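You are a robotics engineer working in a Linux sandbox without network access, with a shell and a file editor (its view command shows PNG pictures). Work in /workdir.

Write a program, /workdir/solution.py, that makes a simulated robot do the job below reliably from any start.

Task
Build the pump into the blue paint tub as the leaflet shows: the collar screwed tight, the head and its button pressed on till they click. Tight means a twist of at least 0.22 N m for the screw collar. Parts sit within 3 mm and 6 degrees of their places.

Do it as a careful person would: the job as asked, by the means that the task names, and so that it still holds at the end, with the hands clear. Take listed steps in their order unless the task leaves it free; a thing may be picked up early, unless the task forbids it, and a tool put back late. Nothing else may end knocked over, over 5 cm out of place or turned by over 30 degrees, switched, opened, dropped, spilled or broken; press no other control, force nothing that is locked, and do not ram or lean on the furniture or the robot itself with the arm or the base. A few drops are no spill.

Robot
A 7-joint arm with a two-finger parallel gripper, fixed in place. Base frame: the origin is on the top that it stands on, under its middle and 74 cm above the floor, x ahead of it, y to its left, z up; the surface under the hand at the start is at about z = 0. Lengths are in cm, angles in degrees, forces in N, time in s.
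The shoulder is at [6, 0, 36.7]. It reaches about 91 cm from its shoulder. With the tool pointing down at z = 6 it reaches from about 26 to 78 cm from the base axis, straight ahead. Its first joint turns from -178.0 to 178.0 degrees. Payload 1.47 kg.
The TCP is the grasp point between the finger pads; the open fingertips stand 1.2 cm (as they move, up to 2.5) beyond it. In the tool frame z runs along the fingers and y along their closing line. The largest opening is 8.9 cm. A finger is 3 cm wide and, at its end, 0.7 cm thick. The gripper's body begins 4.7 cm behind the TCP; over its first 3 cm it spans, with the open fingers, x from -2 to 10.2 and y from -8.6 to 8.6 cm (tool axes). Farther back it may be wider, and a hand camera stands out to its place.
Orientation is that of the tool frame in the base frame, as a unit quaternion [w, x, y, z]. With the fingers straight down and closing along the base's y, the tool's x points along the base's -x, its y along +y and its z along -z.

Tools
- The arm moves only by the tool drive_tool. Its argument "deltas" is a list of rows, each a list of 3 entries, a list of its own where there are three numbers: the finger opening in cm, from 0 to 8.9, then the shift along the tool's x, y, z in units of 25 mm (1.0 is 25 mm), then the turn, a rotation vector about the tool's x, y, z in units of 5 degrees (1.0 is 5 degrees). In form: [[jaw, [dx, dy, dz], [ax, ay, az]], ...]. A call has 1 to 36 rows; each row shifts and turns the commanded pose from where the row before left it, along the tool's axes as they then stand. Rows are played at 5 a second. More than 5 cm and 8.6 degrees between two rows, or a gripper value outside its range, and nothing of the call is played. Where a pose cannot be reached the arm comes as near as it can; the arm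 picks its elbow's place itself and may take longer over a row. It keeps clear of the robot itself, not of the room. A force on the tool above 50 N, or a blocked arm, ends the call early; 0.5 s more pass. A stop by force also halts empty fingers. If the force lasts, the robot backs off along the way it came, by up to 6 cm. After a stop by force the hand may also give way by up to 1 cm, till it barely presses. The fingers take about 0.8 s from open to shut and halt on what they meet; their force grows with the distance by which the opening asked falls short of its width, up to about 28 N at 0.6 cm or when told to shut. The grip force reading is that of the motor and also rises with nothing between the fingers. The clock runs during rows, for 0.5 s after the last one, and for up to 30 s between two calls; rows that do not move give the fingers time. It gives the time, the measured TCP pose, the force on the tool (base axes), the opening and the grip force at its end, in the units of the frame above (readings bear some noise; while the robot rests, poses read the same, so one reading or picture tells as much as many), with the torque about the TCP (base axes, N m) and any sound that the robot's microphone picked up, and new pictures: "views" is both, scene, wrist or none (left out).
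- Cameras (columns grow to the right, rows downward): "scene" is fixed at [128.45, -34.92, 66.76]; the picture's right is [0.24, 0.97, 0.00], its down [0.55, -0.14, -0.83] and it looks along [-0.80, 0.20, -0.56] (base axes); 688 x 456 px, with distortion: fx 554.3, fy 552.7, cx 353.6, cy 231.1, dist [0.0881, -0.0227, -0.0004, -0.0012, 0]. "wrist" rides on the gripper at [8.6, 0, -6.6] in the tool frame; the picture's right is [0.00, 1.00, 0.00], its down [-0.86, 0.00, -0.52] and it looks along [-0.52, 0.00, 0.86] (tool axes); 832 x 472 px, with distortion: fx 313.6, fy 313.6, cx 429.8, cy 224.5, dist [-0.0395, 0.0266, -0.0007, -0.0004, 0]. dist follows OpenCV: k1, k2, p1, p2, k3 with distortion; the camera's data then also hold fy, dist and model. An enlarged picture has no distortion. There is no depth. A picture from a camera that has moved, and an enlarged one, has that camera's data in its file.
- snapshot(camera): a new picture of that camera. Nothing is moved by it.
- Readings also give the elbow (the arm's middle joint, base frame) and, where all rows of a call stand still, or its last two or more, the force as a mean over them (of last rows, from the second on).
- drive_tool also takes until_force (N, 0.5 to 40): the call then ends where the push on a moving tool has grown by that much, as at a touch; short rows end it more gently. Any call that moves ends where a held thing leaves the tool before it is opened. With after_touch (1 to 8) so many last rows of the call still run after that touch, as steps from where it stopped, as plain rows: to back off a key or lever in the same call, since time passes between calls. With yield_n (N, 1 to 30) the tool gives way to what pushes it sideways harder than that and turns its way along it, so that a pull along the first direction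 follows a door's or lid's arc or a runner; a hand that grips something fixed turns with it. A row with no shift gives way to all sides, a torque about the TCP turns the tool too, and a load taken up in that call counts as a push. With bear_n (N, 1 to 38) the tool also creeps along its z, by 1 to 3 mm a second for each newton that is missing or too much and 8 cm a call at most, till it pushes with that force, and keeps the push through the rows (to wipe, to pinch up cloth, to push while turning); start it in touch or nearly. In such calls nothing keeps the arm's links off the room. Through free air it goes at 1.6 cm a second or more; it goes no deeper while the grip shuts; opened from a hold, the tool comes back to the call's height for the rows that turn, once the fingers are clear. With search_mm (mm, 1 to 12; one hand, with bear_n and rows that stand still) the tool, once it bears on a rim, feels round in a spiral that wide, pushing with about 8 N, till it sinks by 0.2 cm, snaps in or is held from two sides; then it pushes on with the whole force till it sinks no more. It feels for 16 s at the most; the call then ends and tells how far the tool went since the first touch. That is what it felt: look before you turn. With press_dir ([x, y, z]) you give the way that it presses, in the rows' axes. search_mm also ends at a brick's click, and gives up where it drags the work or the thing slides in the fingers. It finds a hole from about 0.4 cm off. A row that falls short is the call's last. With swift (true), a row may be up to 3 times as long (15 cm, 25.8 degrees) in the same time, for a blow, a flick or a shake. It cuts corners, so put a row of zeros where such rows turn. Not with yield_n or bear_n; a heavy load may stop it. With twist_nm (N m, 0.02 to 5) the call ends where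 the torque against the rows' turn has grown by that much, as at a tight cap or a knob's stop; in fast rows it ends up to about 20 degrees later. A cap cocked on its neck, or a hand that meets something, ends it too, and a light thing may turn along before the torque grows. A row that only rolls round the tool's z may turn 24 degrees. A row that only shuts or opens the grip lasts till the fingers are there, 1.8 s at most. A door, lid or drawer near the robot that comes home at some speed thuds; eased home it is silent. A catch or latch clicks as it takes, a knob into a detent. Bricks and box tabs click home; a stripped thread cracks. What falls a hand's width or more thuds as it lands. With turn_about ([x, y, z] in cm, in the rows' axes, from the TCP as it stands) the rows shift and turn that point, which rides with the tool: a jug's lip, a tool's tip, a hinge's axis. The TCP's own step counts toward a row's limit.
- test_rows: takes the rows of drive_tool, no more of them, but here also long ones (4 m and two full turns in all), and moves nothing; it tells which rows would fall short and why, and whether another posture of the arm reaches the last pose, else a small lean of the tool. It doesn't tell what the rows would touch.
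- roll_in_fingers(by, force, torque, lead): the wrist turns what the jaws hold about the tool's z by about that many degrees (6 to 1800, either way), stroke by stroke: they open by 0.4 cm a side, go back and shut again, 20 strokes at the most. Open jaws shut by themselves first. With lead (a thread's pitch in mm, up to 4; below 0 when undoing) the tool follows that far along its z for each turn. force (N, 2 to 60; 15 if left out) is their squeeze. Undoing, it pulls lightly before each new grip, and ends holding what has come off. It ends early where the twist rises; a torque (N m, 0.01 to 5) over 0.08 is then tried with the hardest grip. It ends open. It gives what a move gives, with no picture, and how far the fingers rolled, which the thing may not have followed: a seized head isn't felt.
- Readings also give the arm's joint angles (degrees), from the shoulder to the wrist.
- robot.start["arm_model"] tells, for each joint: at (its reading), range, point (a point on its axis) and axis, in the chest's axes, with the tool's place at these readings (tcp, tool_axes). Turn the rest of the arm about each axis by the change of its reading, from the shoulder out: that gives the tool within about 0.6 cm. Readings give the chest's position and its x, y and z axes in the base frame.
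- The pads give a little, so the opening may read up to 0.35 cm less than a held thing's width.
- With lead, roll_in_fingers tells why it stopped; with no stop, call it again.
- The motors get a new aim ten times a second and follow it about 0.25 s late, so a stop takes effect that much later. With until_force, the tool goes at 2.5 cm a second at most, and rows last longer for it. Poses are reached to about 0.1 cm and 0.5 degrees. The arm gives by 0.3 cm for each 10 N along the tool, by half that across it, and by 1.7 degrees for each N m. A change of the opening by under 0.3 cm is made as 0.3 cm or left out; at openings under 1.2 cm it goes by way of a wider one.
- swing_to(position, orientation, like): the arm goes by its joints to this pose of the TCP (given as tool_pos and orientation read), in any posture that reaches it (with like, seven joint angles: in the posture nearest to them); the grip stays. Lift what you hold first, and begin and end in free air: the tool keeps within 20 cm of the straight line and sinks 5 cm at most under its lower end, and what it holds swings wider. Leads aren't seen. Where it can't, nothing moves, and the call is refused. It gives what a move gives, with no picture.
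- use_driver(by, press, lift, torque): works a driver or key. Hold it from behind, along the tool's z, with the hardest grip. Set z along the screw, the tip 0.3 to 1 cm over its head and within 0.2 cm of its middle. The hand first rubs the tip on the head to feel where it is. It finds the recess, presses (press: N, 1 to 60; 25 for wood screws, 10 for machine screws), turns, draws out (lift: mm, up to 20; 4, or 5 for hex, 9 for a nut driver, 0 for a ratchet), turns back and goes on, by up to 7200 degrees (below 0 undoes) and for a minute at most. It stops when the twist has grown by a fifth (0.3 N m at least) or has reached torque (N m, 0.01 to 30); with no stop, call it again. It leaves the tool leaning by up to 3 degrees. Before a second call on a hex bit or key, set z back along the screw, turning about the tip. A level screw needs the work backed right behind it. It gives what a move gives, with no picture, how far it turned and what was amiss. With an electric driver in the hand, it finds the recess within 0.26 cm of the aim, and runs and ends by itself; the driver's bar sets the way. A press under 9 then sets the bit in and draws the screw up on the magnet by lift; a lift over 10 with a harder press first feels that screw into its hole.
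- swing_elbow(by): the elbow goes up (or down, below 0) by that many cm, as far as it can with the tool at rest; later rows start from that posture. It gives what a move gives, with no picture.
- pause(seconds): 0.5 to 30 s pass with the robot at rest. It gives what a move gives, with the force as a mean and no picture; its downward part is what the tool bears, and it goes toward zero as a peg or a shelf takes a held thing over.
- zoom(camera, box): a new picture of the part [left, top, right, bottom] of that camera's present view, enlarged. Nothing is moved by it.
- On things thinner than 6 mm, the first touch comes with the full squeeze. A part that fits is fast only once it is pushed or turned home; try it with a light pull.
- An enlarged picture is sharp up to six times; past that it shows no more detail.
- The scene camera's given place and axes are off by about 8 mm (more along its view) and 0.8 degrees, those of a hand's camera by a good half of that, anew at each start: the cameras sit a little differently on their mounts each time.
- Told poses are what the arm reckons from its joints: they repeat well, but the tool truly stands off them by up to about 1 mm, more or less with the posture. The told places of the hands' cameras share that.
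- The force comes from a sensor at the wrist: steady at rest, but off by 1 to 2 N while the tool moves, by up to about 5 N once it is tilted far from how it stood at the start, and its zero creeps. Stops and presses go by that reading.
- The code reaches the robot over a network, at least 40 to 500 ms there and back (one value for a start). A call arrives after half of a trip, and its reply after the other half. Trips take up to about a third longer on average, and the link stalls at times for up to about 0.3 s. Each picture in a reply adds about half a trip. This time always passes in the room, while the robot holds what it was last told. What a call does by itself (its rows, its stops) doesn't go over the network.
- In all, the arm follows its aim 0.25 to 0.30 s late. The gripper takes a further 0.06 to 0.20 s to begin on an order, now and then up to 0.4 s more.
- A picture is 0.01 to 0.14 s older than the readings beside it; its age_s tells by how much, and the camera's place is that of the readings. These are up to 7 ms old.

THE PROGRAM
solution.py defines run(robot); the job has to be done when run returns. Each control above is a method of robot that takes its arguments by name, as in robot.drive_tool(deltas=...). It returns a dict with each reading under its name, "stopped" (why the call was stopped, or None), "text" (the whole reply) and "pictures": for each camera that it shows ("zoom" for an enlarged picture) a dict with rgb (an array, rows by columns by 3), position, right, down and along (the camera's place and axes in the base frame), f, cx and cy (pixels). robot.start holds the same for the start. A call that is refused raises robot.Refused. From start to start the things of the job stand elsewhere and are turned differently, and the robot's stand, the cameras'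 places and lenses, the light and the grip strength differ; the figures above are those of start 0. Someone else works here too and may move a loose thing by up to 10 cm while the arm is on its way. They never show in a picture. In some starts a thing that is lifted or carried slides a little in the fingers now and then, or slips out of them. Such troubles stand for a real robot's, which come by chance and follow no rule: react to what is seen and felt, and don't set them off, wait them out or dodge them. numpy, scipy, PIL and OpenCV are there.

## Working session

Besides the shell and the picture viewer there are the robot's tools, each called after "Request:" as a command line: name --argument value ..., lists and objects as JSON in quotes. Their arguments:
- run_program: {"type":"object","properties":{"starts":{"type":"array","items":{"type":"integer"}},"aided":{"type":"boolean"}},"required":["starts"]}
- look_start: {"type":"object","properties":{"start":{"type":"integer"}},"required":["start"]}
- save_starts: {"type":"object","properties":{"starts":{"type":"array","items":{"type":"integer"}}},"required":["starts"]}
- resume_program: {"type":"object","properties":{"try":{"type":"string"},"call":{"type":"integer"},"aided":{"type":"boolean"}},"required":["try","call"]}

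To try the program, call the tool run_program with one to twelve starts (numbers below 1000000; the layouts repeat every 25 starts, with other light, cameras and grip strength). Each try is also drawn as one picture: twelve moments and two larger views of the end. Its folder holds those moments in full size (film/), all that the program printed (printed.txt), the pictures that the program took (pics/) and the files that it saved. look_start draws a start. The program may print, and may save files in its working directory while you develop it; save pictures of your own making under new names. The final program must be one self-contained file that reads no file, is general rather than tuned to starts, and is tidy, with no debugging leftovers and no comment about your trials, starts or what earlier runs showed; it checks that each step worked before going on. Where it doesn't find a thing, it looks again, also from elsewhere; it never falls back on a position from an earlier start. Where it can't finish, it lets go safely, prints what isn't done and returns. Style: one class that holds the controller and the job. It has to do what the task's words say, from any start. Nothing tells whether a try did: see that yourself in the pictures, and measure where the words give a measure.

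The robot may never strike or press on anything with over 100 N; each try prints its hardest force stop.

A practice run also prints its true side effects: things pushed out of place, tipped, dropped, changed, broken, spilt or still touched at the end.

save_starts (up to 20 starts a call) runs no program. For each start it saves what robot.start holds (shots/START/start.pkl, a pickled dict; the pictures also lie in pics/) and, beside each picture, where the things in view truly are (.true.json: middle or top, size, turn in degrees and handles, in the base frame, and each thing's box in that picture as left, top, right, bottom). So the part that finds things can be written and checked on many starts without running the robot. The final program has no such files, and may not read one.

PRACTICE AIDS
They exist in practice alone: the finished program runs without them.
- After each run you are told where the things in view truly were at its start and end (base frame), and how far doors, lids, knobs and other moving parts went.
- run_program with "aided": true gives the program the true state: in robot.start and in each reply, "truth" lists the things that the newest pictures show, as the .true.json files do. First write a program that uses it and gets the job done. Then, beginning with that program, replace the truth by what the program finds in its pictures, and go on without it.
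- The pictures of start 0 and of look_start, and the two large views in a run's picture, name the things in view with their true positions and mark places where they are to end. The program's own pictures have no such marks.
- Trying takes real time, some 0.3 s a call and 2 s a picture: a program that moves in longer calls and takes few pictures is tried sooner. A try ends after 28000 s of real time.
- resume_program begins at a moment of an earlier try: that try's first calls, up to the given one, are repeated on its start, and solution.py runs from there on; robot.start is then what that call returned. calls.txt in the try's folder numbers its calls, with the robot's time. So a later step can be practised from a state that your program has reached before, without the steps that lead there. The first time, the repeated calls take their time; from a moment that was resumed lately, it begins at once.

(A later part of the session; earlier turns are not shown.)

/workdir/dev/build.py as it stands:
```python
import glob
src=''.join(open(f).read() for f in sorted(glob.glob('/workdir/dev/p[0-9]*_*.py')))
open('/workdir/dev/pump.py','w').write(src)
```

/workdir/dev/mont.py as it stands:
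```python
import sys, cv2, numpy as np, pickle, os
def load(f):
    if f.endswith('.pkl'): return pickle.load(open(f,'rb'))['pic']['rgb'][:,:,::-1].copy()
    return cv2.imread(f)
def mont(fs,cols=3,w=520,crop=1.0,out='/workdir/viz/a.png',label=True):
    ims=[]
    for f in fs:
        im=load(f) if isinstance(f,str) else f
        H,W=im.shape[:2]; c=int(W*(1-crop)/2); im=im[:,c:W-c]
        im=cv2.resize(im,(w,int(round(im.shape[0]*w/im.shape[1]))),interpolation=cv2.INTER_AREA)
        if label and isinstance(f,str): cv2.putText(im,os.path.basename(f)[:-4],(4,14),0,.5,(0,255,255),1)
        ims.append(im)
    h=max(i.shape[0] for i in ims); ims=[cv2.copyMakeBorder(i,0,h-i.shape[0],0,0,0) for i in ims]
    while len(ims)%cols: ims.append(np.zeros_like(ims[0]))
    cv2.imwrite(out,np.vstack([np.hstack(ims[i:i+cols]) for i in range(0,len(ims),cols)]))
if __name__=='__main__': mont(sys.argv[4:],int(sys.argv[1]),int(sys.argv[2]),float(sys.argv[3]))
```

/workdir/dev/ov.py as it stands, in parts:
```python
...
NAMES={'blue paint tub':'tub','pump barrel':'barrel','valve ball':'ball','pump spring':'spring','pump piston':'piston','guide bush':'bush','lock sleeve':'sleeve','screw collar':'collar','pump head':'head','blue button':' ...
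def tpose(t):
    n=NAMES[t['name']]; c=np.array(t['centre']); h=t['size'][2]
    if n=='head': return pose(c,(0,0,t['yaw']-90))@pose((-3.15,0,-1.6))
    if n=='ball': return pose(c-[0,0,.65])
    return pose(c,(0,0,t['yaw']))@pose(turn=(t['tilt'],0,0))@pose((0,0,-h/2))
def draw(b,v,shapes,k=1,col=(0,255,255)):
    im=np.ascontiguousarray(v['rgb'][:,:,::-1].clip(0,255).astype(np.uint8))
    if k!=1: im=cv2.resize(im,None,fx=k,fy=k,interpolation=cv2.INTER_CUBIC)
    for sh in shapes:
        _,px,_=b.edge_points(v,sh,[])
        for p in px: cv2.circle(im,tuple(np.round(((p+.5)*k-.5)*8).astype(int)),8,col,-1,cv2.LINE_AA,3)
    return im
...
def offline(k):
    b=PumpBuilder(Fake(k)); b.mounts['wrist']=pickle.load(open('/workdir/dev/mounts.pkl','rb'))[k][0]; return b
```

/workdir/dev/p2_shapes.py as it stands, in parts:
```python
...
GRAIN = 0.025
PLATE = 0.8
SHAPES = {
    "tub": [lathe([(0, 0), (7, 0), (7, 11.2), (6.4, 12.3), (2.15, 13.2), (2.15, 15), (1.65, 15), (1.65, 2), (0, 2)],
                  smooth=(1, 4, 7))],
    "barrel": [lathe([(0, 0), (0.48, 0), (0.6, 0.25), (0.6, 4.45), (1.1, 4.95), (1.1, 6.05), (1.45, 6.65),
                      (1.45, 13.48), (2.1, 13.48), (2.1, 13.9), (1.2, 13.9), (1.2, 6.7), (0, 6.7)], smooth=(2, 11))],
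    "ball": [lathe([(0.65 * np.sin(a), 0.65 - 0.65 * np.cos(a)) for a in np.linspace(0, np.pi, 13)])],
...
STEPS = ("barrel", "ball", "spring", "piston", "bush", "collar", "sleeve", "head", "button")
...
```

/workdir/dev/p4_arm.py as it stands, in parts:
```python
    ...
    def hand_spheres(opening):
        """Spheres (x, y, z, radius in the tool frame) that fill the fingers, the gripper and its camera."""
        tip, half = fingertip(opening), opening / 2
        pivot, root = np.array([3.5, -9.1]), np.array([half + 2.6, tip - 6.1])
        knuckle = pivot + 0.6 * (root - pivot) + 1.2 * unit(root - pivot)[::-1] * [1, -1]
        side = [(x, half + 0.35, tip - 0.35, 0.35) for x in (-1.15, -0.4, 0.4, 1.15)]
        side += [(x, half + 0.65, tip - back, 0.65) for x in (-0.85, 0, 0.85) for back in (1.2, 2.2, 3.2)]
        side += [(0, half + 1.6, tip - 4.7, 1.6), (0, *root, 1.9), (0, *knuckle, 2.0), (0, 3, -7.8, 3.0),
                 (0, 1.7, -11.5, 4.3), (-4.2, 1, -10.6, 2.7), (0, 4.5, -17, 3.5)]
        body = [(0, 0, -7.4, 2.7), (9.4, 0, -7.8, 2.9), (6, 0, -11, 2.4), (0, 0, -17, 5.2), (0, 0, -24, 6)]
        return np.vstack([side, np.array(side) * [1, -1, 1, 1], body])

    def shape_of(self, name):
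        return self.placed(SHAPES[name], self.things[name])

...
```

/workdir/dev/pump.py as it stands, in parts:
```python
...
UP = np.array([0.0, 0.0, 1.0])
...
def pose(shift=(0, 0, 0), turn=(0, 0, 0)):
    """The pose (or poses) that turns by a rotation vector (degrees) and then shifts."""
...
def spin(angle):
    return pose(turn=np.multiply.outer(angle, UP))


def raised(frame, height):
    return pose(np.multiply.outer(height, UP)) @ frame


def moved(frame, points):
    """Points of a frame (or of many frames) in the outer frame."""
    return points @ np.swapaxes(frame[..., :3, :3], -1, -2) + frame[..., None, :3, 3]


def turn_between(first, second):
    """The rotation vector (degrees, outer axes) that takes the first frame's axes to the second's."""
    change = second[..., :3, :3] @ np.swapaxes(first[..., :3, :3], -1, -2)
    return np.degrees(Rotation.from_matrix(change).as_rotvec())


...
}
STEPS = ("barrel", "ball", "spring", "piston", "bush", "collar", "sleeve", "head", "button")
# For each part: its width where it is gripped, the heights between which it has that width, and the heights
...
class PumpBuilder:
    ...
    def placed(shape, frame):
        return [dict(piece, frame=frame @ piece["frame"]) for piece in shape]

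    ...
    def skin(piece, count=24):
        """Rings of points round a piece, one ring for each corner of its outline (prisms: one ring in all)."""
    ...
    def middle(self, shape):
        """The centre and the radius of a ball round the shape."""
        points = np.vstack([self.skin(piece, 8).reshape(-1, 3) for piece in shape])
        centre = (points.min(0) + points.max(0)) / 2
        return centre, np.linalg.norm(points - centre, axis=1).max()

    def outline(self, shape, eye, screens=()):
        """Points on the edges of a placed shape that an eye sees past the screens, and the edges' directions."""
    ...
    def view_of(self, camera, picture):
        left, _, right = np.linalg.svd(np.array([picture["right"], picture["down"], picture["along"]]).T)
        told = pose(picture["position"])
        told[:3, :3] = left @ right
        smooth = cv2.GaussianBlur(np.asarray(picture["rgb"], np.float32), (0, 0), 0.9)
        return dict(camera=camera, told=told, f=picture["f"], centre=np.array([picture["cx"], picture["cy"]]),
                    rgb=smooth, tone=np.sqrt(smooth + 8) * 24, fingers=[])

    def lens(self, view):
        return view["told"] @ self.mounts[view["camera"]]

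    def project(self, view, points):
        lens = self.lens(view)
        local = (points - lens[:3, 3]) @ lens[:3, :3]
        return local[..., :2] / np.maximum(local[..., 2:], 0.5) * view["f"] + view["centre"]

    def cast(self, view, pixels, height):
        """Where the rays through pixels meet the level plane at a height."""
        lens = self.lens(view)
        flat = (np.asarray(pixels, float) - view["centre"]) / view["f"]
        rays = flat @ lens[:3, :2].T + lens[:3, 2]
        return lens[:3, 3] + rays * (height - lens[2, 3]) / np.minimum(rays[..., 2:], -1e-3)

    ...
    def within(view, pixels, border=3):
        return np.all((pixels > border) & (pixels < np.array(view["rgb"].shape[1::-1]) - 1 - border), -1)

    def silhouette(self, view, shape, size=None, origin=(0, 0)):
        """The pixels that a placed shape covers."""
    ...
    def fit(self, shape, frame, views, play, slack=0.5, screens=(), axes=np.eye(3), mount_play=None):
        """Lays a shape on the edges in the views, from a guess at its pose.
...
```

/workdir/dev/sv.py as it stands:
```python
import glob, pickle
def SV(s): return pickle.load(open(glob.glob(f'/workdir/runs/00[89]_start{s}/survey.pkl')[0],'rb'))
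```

View /workdir/viz/a.png

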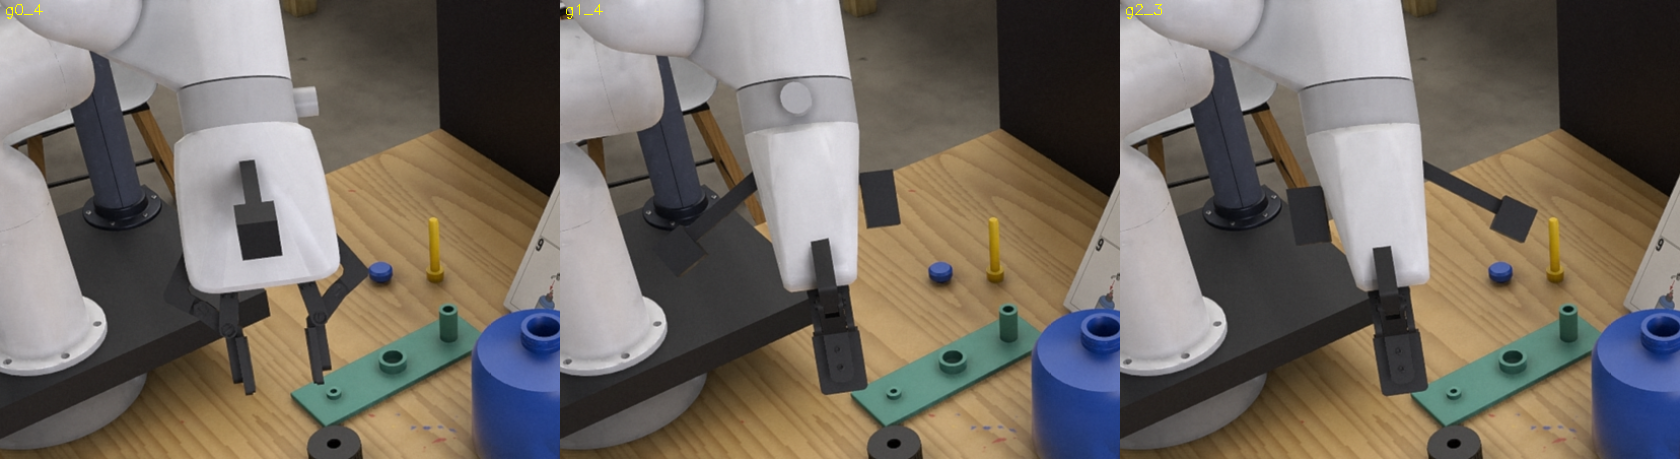

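```bash
cd /workdir/dev; python - <<'E'
s=open('p4_arm.py').read()
s=s.replace('''        side += [(0, half + 1.6, tip - 4.7, 1.6), (0, *root, 1.9), (0, *knuckle, 2.0), (0, 3, -7.8, 3.0),
                 (0, 1.7, -11.5, 4.3), (-4.2, 1, -10.6, 2.7), (0, 4.5, -17, 3.5)]''','''        side += [(0, half + 1.3, tip - 4.7, 1.3), (0, *(root + [0.2, -0.6]), 1.5), (0, *knuckle, 1.7),
                 (0, 3, -7.8, 2.9), (0, 1.7, -11.5, 4.1), (-4.2, 1, -10.6, 2.6), (0, 4.5, -17, 3.3)]''')
open('p4_arm.py','w').write(s)
s=open('p2_shapes.py').read()
s=s.replace('''(1.45, 13.48), (2.1, 13.48), (2.1, 13.9), (1.2, 13.9), (1.2, 6.7), (0, 6.7)], smooth=(2, 11))],''','''(1.45, 13.48), (2.1, 13.48), (2.1, 13.9), (1.38, 13.9), (1.2, 13.7), (1.2, 6.9), (0, 6.9)],
                     smooth=(2, 12))],''')
s+='''# Colours as ranges of red and of blue against green, and of lightness: logarithms, with the table's wood as zero.
COLOURS = {
    "wood": ((-0.09, 0.1), (-0.17, 0.14), (-1, 1)),
    "white": ((-0.34, -0.08), (0.2, 0.58), (-0.15, 3)),
    "paper": ((-0.4, -0.05), (0.2, 0.7), (-0.6, 3)),
    "grey": ((-0.34, -0.1), (0.25, 0.62), (-0.7, 0.15)),
    "black": ((-0.4, 0.15), (-0.2, 0.65), (-6, -0.55)),
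    "steel": ((-0.32, -0.04), (0.12, 0.55), (-6, 3)),
    "blue": ((-3, -0.1), (0.65, 4), (-6, 3)),
    "red": ((0.4, 4), (-2, 2), (-6, 3)),
    "yellow": ((-0.15, 0.25), (-5, -0.3), (-1, 3)),
    "green": ((-1.5, -0.42), (0.05, 0.6), (-2, 3)),
}
# For each thing: its colour, its thickness, and the angles of its axis from the vertical at which it can rest.
LOOKS = {
    "tub": ("blue", 12, (0,)), "leaflet": ("paper", 24, (0,)),
    "peg rack": ("green", 7, (0,)), "well rack": ("green", 7, (0,)),
    "barrel": ("white", 2.9, (84.6,)), "head": ("white", 3.8, (0,)), "collar": ("black", 5, (0, 90, 180)),
    "bush": ("grey", 3.5, (0, 53, 180)), "piston": ("yellow", 1.6, (0, 94)), "sleeve": ("red", 2.4, (0, 90)),
    "button": ("blue", 2.8, (0, 180)), "spring": ("steel", 2.2, (0, 90)), "ball": ("steel", 1.3, (0,)),
}
'''
open('p2_shapes.py','w').write(s)
E
cat > p5_spot.py <<'E'

    # Finding things

    @staticmethod
    def tints(view):
        """Each pixel's colour and lightness against those of the table's wood."""
        if "tints" not in view:
            red, green, blue = np.moveaxis(np.log(view["rgb"] + 6), 2, 0)
            tints = np.stack([red - green - 0.21, blue - green + 0.45, green - np.median(green)], -1)
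            for spread in (0.2, 0.1):
                wood = (abs(tints[..., 0]) < 0.6 * spread) & (abs(tints[..., 1]) < spread)
                tints -= np.median(tints[wood], 0) if wood.mean() > 0.03 else 0
            small = cv2.resize(np.dstack([tints[..., 2] * wood, wood]).astype(np.float32), None, fx=1 / 8, fy=1 / 8,
                               interpolation=cv2.INTER_AREA)
            around = cv2.resize(cv2.GaussianBlur(small, (0, 0), 4), wood.shape[::-1])
            tints[..., 2] -= around[..., 0] / (around[..., 1] + 0.02)
            view["tints"] = tints
        return view["tints"]

    def likeness(self, view, colour):
        if colour not in view:
            low, high = np.array(COLOURS[colour], np.float32).T
            inside = np.minimum(self.tints(view) - low, high - self.tints(view)).min(-1)
            view[colour] = np.clip(inside / 0.06 + 0.5, 0, 1).astype(np.float32)
        return view[colour]

    def lowest(self, name, frame):
        return min(moved(frame, self.skin(piece).reshape(-1, 3))[:, 2].min() for piece in SHAPES[name])

    def rests(self, name):
        """The poses in which a thing can rest at the origin, but for a turn about the vertical."""
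        frames = [pose(turn=(lean, 0, 0)) for lean in LOOKS[name][2]]
        frames = [raised(frame, -self.lowest(name, frame)) for frame in frames]
        return [raised(frames[0], ON_PEG)] + frames[1:] if name == "head" else frames

    def spot(self, name, view, known):
        """Likely poses of a thing in one picture, as (score, pose), from its colour and its outline."""
        colour, thickness, _ = LOOKS[name]
        shape = SHAPES[name]
        centre, size = self.middle(shape)
        height, width = view["rgb"].shape[:2]
        scale = self.scale(view, self.cast(view, (width / 2, height / 2), centre[2]))
        shrink = min(1.0, max(9 / thickness, 18 / size) / scale)
        open_ = ~self.silhouette(view, known + view["fingers"])
        like = self.likeness(view, colour)
        ground = np.maximum(self.likeness(view, "wood"), self.likeness(view, "green")) * (1 - like)
        layers = np.dstack([like, 1 - 0.5 * ground - 0.5 * (1 - like), like * 0 + 1]) * open_[..., None]
        layers = cv2.resize(layers, None, fx=shrink, fy=shrink, interpolation=cv2.INTER_AREA)
        small = dict(view, f=view["f"] * shrink, centre=(view["centre"] + 0.5) * shrink - 0.5)
        blur = 0.3 * thickness * scale * shrink
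        blob = cv2.GaussianBlur(layers[..., 0], (0, 0), blur)
        blob *= cv2.GaussianBlur(layers[..., 2] - layers[..., 1], (0, 0), 3 * blur) + 0.1
        peaks = np.argwhere((blob == cv2.dilate(blob, np.ones((int(4 * blur) | 1,) * 2))) & (blob > 0.12))
        found = []
        for row, column in sorted(peaks, key=lambda peak: -blob[tuple(peak)])[:6]:
            for rest in self.rests(name):
                def trial(yaw, rest=rest):
                    return *self.match(shape, spin(yaw) @ rest, small, layers, np.array([column, row])), yaw
                if len(shape) == 1 and abs(rest[2, 2]) > 0.999:
                    found.append(trial(0.0)[:2])
                    continue
                coarse = sorted(map(trial, np.arange(0, 360, 20.0)), key=lambda each: -each[0])
                for best in coarse[:2] if coarse[0][0] > 0.2 else []:
                    for step in (8, 4, 2):
                        best = max([best, trial(best[2] - step), trial(best[2] + step)], key=lambda each: each[0])
                    found.append(best[:2])
        return sorted((each for each in found if each[0] > 0.25), key=lambda each: -each[0])

    def match(self, shape, frame, view, layers, pixel):
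        """Slides a shape's silhouette about a pixel to where its colour fills it and the table surrounds it."""
        centre, size = self.middle(shape)
        centre = moved(frame, centre)[0]
        there = self.cast(view, pixel, centre[2])
        if np.hypot(*there[:2]) > 130:
            return 0.0, frame
        frame = pose(there - centre) @ frame
        half = int(1.25 * size * self.scale(view, there)) + 4
        play = half * 2 // 3
        mask = self.silhouette(view, self.placed(shape, frame), (2 * half + 1,) * 2, pixel - half).astype(np.float32)
        band = cv2.dilate(mask, np.ones((7, 7))) - cv2.dilate(mask, np.ones((3, 3)))
        shift = np.float32([[1, 0, half + play - pixel[0]], [0, 1, half + play - pixel[1]]])
        like, other, seen = cv2.split(cv2.warpAffine(layers, shift, (2 * (half + play) + 1,) * 2))

        def mean(layer, region, least):
            total, count = (cv2.matchTemplate(image, region, cv2.TM_CCORR) for image in (layer, seen))
            return total / np.maximum(count, least * region.sum() + 1e-6)

        score = mean(like, mask, 0.8) + mean(seen - other, band, 0.6) - 1
        best = np.array(np.unravel_index(score.argmax(), score.shape)[::-1])
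        return float(score.max()), pose(self.cast(view, pixel + best - play, centre[2]) - there) @ frame

    def play_of(self, name, frame, shift):
        """How far a resting thing's first guess may be off, in its three shifts and three turns."""
        if name not in STEPS:
            return [shift, shift, 0.02, 0, 0, 0 if name == "tub" else 5]
        standing = abs(frame[2, 2]) > 0.999 and name != "head"
        return [shift, shift, 0.1, 0, 0, 0] if standing else [shift, shift, 0.2, 2, 2, 8]

    def screens(self, skip=()):
        return [piece for name in self.things if name not in (*skip, "wall", self.held) for piece in self.shape_of(name)]

    def find(self, name, views):
        """The best poses of a thing in some pictures, as (score, pose), best first."""
        known = self.screens((name, "peg rack", "well rack") if name in STEPS else (name,))
        guesses = [(score, frame, view) for view in views for score, frame in self.spot(name, view, known)[:4]]
        found = []
        for score, frame, view in sorted(guesses, key=lambda guess: -guess[0])[:8]:
            frame, support = self.fit(SHAPES[name], frame, [view], self.play_of(name, frame, 1), 0, self.screens((name,)))
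            found.append((score + support, frame, score, support))
        return sorted(found, key=lambda each: -each[0])
E
sed -i 's/^PLATE = 0.8/PLATE = 0.8\nON_PEG = 3.95/' p2_shapes.py
cat > t8.py <<'E'
from ov import *
import sys
for s in map(int,sys.argv[1:]):
    d=SV(s); b=offline(s); T={NAMES[k]:tpose(t) for k,t in d['truth'].items() if k in NAMES}
    V=[b.view_of('wrist',w['pic']) for w in d['views'] if w['kind']=='survey']; sc=[b.view_of('scene',d['views'][-1]['pic'])]
    out=[]; t0=time.time()
    for n in LOOKS:
        f=b.find(n,sc if n in('tub','leaflet') else V)
        if not f: out.append(n+' NONE'); b.things[n]=T[n]; continue
        c=b.middle(SHAPES[n])[0]; err=lambda F: np.linalg.norm(moved(F,c)-moved(T[n],c))
        ang=lambda F: np.degrees(np.arccos(np.clip(F[:3,2]@T[n][:3,2],-1,1))) if n in STEPS and n!='head' else np.linalg.norm(turn_between(F,T[n]))*(n!='tub')
        bad=lambda F: err(F)>(3 if n in('tub','leaflet') else 1.3) or (ang(F)>12 and not(n in('spring','sleeve') and ang(F)>168))
        rival=max([x[0] for x in f if bad(x[1])],default=0)
        out.append('%s%s %.2f+%.2f/%.2f'%('!!'*bool(bad(f[0][1])),n[:3],*f[0][2:],rival)+(' e%.1f a%.0f'%(err(f[0][1]),ang(f[0][1])))*bool(bad(f[0][1])))
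        b.things[n]=T[n] if n in('tub','leaflet') or bad(f[0][1]) else f[0][1]
    print(s,'|'.join(out),round(time.time()-t0))
E
python build.py; export OMP_NUM_THREADS=1 OPENBLAS_NUM_THREADS=1; (python t8.py 0 1 2 3 4 > /tmp/a.txt 2>&1 &  sleep 1; python t8.py 5 6 7 8 9 > /tmp/b.txt 2>&1; wait); cat /tmp/a.txt /tmp/b.txt
```

```text
0 tub 0.59+0.33/0.00|!!lea 0.42+0.31/0.74 e11.9 a88|!!peg 0.77+0.47/1.24 e39.0 a30|wel 0.78+0.55/1.25|bar 0.90+0.79/1.07|hea 0.84+0.87/1.60|col 0.91+0.95/1.54|bus 0.81+0.88/1.55|pis 0.89+0.87/1.33|sle 0.86+0.90/1.25|but 0.83+0.88/1.53|spr 0.71+0.75/1.09|bal 0.57+0.82/1.34 23
1 tub 0.66+0.84/0.00|!!lea 0.43+0.30/0.73 e9.6 a180|!!peg 0.90+0.70/1.60 e42.7 a6|wel 0.90+0.60/1.27|!!bar 0.91+0.85/1.75 e0.1 a169|!!hea 0.73+0.87/1.60 e1.7 a27|col 0.77+0.90/1.33|bus 0.84+0.95/1.48|pis 0.82+0.88/1.45|sle 0.89+0.91/1.29|but 0.81+0.90/1.47|spr 0.89+0.79/1.50|bal 0.60+0.92/1.29 22
2 tub 0.67+0.67/0.00|!!lea 0.47+0.22/0.69 e63.4 a37|!!peg 0.89+0.63/1.52 e43.2 a14|wel 0.90+0.47/1.32|bar 0.81+0.90/1.12|!!hea 0.78+0.85/1.63 e4.9 a101|!!col 0.79+0.44/1.23 e0.6 a180|bus 0.83+0.89/1.47|pis 0.85+0.82/1.22|sle 0.87+0.87/1.24|but 0.80+0.96/1.39|spr 0.90+0.69/1.19|bal 0.63+0.79/0.79 22
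3 tub 0.80+0.68/0.00|!!lea 0.59+0.29/0.88 e69.8 a96|peg 0.87+0.81/1.52|wel 0.90+0.57/1.33|bar 0.87+0.92/1.28|hea 0.87+0.79/1.52|col 0.93+0.98/1.60|bus 0.82+0.80/1.48|pis 0.90+0.84/1.46|sle 0.88+0.98/1.35|but 0.77+0.99/1.48|spr 0.89+0.83/1.39|bal 0.72+0.84/0.95 27
4 tub 0.67+0.41/0.00|lea 0.47+0.26/0.46|!!peg 0.90+0.67/1.57 e44.6 a3|wel 0.79+0.62/1.28|bar 0.81+0.87/0.95|hea 0.85+0.79/1.25|col 0.94+0.95/1.56|bus 0.82+0.86/1.42|pis 0.83+0.90/1.33|sle 0.91+0.98/1.37|but 0.89+0.74/1.49|spr 0.67+0.96/0.93|bal 0.51+0.92/1.12 24
5 tub 0.53+0.66/0.00|!!lea 0.50+0.24/0.74 e2.1 a15|!!peg 0.86+0.66/1.52 e39.4 a4|wel 0.85+0.58/1.35|bar 0.84+0.95/1.09|hea 0.82+0.85/1.24|col 0.95+0.86/1.51|bus 0.82+0.91/1.62|pis 0.89+0.80/1.48|sle 0.88+0.94/1.23|but 0.86+0.89/1.46|spr 0.94+0.87/1.65|bal 0.54+0.93/0.80 23
6 tub 0.73+0.73/0.00|!!lea 0.54+0.27/0.81 e4.1 a4|!!peg 0.90+0.84/1.74 e44.7 a19|wel 0.91+0.59/1.42|bar 0.90+0.83/0.00|hea 0.85+0.75/1.32|col 0.94+0.97/1.57|bus 0.78+0.86/1.46|pis 0.77+0.93/1.50|sle 0.90+0.96/1.30|but 0.80+0.92/1.49|spr 0.81+0.77/1.27|bal 0.53+0.83/1.01 24
7 tub 0.66+0.87/0.00|lea 0.55+0.23/0.55|!!peg 0.81+0.66/1.46 e0.4 a180|wel 0.88+0.60/1.38|bar 0.88+0.84/1.07|hea 0.86+0.85/1.45|col 0.94+0.97/1.60|bus 0.82+0.98/1.43|pis 0.88+0.94/1.61|sle 0.91+0.98/1.28|but 0.85+0.86/1.47|spr 0.85+0.93/1.57|bal 0.71+0.75/1.38 22
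8 tub 0.63+0.83/0.00|!!lea 0.42+0.22/0.64 e7.9 a177|peg 0.71+0.66/1.26|wel 0.67+0.40/1.02|bar 0.85+0.86/0.00|hea 0.85+0.81/1.63|col 0.92+0.93/1.55|bus 0.82+0.87/1.52|pis 0.92+0.86/1.48|sle 0.85+0.89/1.22|but 0.77+0.90/1.45|spr 0.85+0.92/1.47|bal 0.62+0.83/1.39 25
9 tub 0.62+0.73/0.00|!!lea 0.47+0.28/0.74 e4.9 a1|!!peg 0.89+0.57/1.46 e41.7 a3|wel 0.86+0.50/1.25|bar 0.83+0.88/1.04|hea 0.87+0.84/1.30|col 0.93+0.91/1.56|bus 0.81+0.93/1.51|pis 0.91+0.75/1.31|sle 0.86+0.72/1.26|but 0.75+0.86/1.45|spr 0.74+0.97/1.08|bal 0.70+0.74/1.36 23
```

```bash
cd /workdir/dev; cat > t9.py <<'E'
from ov import *
ims=[]
for s in (0,1,2,3,5,8):
    d=SV(s); b=offline(s); T={NAMES[k]:tpose(t) for k,t in d['truth'].items() if k in NAMES}
    v=b.view_of('scene',d['views'][-1]['pic']); b.things['tub']=T['tub']
    f=b.find('leaflet',[v]); t=b.tints(v)
    m=b.silhouette(v,b.placed(SHAPES['leaflet'][:1],T['leaflet'])); print(np.percentile(t[m],[10,50,90],axis=0).T.tolist(),[round(x[0],2) for x in f])
    im=draw(b,v,[b.placed(SHAPES['leaflet'],f[0][1])])
    im[...,2]=np.maximum(im[...,2],b.likeness(v,'paper')*255); ims.append(im)
mont(ims,3,560)
E
python t9.py
```

```text
[[-0.4223958969116211, -0.16769790649414062, -0.14792003631591796], [0.34392576217651366, 0.37340736389160156, 0.880478572845459], [-0.6857707262039184, 0.1447388231754303, 0.5373938679695129]] [0.74, 0.7, 0.4]
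[[-0.21624541282653809, -0.16699934005737305, -0.1426328659057617], [0.3144059181213379, 0.3386659622192383, 0.430778431892395], [-0.37275844812393183, 0.20295440405607224, 0.4747387021780014]] [0.73, 0.69, 0.68, 0.52]
[[-0.2161567062139511, -0.16698718070983887, -0.1542038917541504], [0.3229713439941406, 0.3432793617248535, 0.4398221969604492], [-0.23820768296718597, 0.20182715356349945, 0.4688280075788498]] [0.69, 0.69, 0.68, 0.66]
[[-0.22255992889404297, -0.17069244384765625, -0.15667781829833982], [0.3427363395690918, 0.35714101791381836, 0.4595772743225098], [-0.2508620619773865, 0.2403068244457245, 0.5050912857055665]] [0.88, 0.79, 0.77, 0.71]
[[-0.22977579534053802, -0.1803741455078125, -0.1678999423980713], [0.36522226333618163, 0.38187122344970703, 0.46996173858642604], [-0.5927986741065979, 0.36677420139312744, 0.5079244375228883]] [0.74, 0.71, 0.43, 0.41]
[[-0.22978229522705076, -0.18514156341552734, -0.1727053642272949], [0.3614785671234131, 0.3779885768890381, 0.4707815647125245], [-0.20176534056663512, 0.26485151052474976, 0.5474704027175904]] [0.64, 0.59, 0.55, 0.43]
```

View /workdir/viz/a.png

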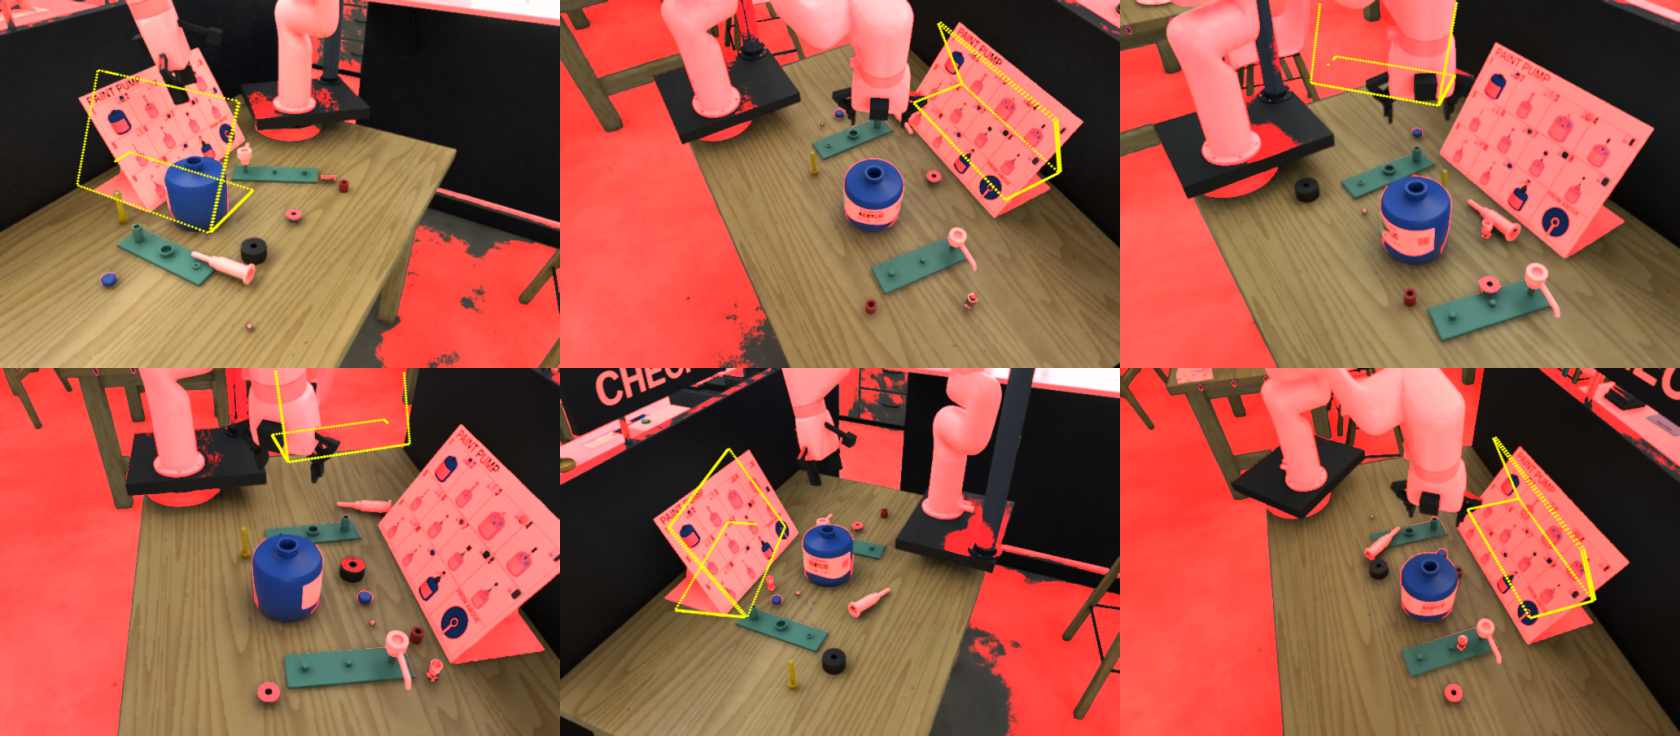

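```bash
cd /workdir/dev; python - <<'E'
s=open('p5_spot.py').read()
a=s.index('    def find(self, name, views):')
s=s[:a]+'''    def find(self, name, views):
        """The likely poses of a thing in some pictures, as (score, pose), best first."""
        known = self.screens((name, *RACKS) if name in STEPS else (name,))
        guesses = [guess for view in views for guess in self.spot(name, view, known)[:4]]
        found, tried = [], []
        for score, frame in sorted(guesses, key=lambda guess: -guess[0]):
            if len(tried) < 6 and all(abs(frame - other).max() > 0.5 for other in tried):
                tried.append(frame)
                frame, support = self.fit(SHAPES[name], frame, views, self.play_of(name, frame, 1), 0.5 * (len(views) > 1),
                                          self.screens((name,)))
                found.append((score + support, frame, score, support))
        return sorted(found, key=lambda each: -each[0])

    def find_leaflet(self, views, guess, spans):
        """Lays the leaflet's border and its blue prints on the pictures, in ever finer steps; gives score and pose."""
        def face(across, up):
            return np.stack(np.broadcast_arrays(across, -9.65 + 0.498 * up, 0.3 + 0.867 * up), -1).reshape(-1, 3)

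        def border(out):
            return np.vstack([face(np.linspace(-19, 19, 8), np.array([[-out], [30.2 + out]])),
                              face(np.array([[-21 - out], [21 + out]]), np.linspace(2, 28, 6))])

        frames, prints = guess[None], face(np.array([-15.1, 5.2, 13.4, 16.8]), np.array([23.5, 3.5, 4.8, 4.8]))
        for span, step, turn, notch in spans:
            shifts, turns = np.arange(-span, span + 0.01, step), np.arange(-turn, turn + 0.01, notch)
            x, y, yaw = (each.ravel() for each in np.meshgrid(shifts, shifts, turns))
            frames = (frames[:, None] @ pose(np.c_[x, y, 0 * x], np.outer(yaw, UP))).reshape(-1, 4, 4)
            score = np.zeros(len(frames))
            for view in views:
                eye, blur = self.lens(view)[:3, 3], 0.3 * step * self.scale(view, guess[:3, 3] + 13 * UP)
                facing = ((eye - frames[:, :3, 3]) * (frames[:, :3, :3] @ [0, -0.867, 0.498])).sum(1) > 20
                inset = max(0.3, 0.6 * step)
                for colour, points, weight in (("paper", border(-inset), 1), ("paper", border(inset), -1),
                                               ("blue", prints, 0.7 * (step > 0.9))):
                    layer = cv2.GaussianBlur(self.likeness(view, colour), (0, 0), np.clip(blur, 0.5, 12))
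                    pixels = self.project(view, moved(frames, points))
                    columns, rows = np.moveaxis(np.clip(pixels, 0, np.array(layer.shape[::-1]) - 1).astype(int), -1, 0)
                    score += weight * facing * ((layer[rows, columns] - 0.5) * self.within(view, pixels)).mean(1)
            frames, best = frames[np.argsort(-score)[:6]], score.max()
        return best, frames[0]
'''
s=s.replace('''                def trial(yaw, rest=rest):
                    return *self.match(shape, spin(yaw) @ rest, small, layers, np.array([column, row])), yaw
''','''                def trial(yaw, rest=rest, pixel=(column, row)):
                    return *self.match(shape, spin(yaw) @ rest, small, layers, np.array(pixel)), yaw
''')
s=s.replace('''                        best = max([best, trial(best[2] - step), trial(best[2] + step)], key=lambda each: each[0])
''','''                        pixel = np.round(self.project(small, moved(best[1], centre))[0]).astype(int)
                        best = max((trial(best[2] + k * step, rest, pixel) for k in (-1, 0, 1)), key=lambda each: each[0])
''')
open('p5_spot.py','w').write(s)
s=open('p2_shapes.py').read()
s=s.replace('''"tub": ("blue", 12, (0,)), "leaflet": ("paper", 24, (0,)),
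    "peg rack": ("green", 7, (0,)), "well rack": ("green", 7, (0,)),''','''"tub": ("blue", 12, (0,)), "well rack": ("green", 7, (0,)), "peg rack": ("green", 7, (0,)),''')
s=s.replace('STEPS = (','RACKS = ("well rack", "peg rack")\nSTEPS = (')
open('p2_shapes.py','w').write(s)
s=open('t8.py').read()
s=s.replace("    for n in LOOKS:\n","""    t1=time.time(); sc0,F=b.find_leaflet(sc,pose(T['tub'][:3,3]),[(60,4,180,10),(4,1.5,9,3),(1.5,.5,3,1)]); sc1,F1=b.find_leaflet(V,F,[(3,1,4,2),(1,.25,1.5,.5)]); b.things['leaflet']=F1
    out.append('LEAF %.2f e%.1f a%.1f -> %.2f e%.2f a%.1f t%.1f'%(sc0,np.linalg.norm(F[:3,3]-T['leaflet'][:3,3]),turn_between(F,T['leaflet'])[2],sc1,np.linalg.norm(F1[:3,3]-T['leaflet'][:3,3]),turn_between(F1,T['leaflet'])[2],time.time()-t1))
    for n in LOOKS:
""")
open('t8.py','w').write(s)
E
sed -i "1s/.*/exec(open('\/workdir\/dev\/build.py').read())/" ov.py; cat > build.py <<'E'
import glob, os
src=''.join(open(f).read() for f in sorted(glob.glob('/workdir/dev/p[0-9]*_*.py')))
if not os.path.exists('/workdir/dev/pump.py') or open('/workdir/dev/pump.py').read()!=src: open('/workdir/dev/pump.py','w').write(src)
E
python build.py; export OMP_NUM_THREADS=1 OPENBLAS_NUM_THREADS=1; (python t8.py 0 1 2 3 4 5 6 7 8 9 > /tmp/a.txt 2>&1 &  sleep 1; python t8.py 10 11 12 13 14 15 16 17 18 19 > /tmp/b.txt 2>&1; wait); cat /tmp/a.txt /tmp/b.txt
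```

```text
Still running in the background as job /tmp/bash_jobs.1000/6634a3424c8e (pid 2669).
```

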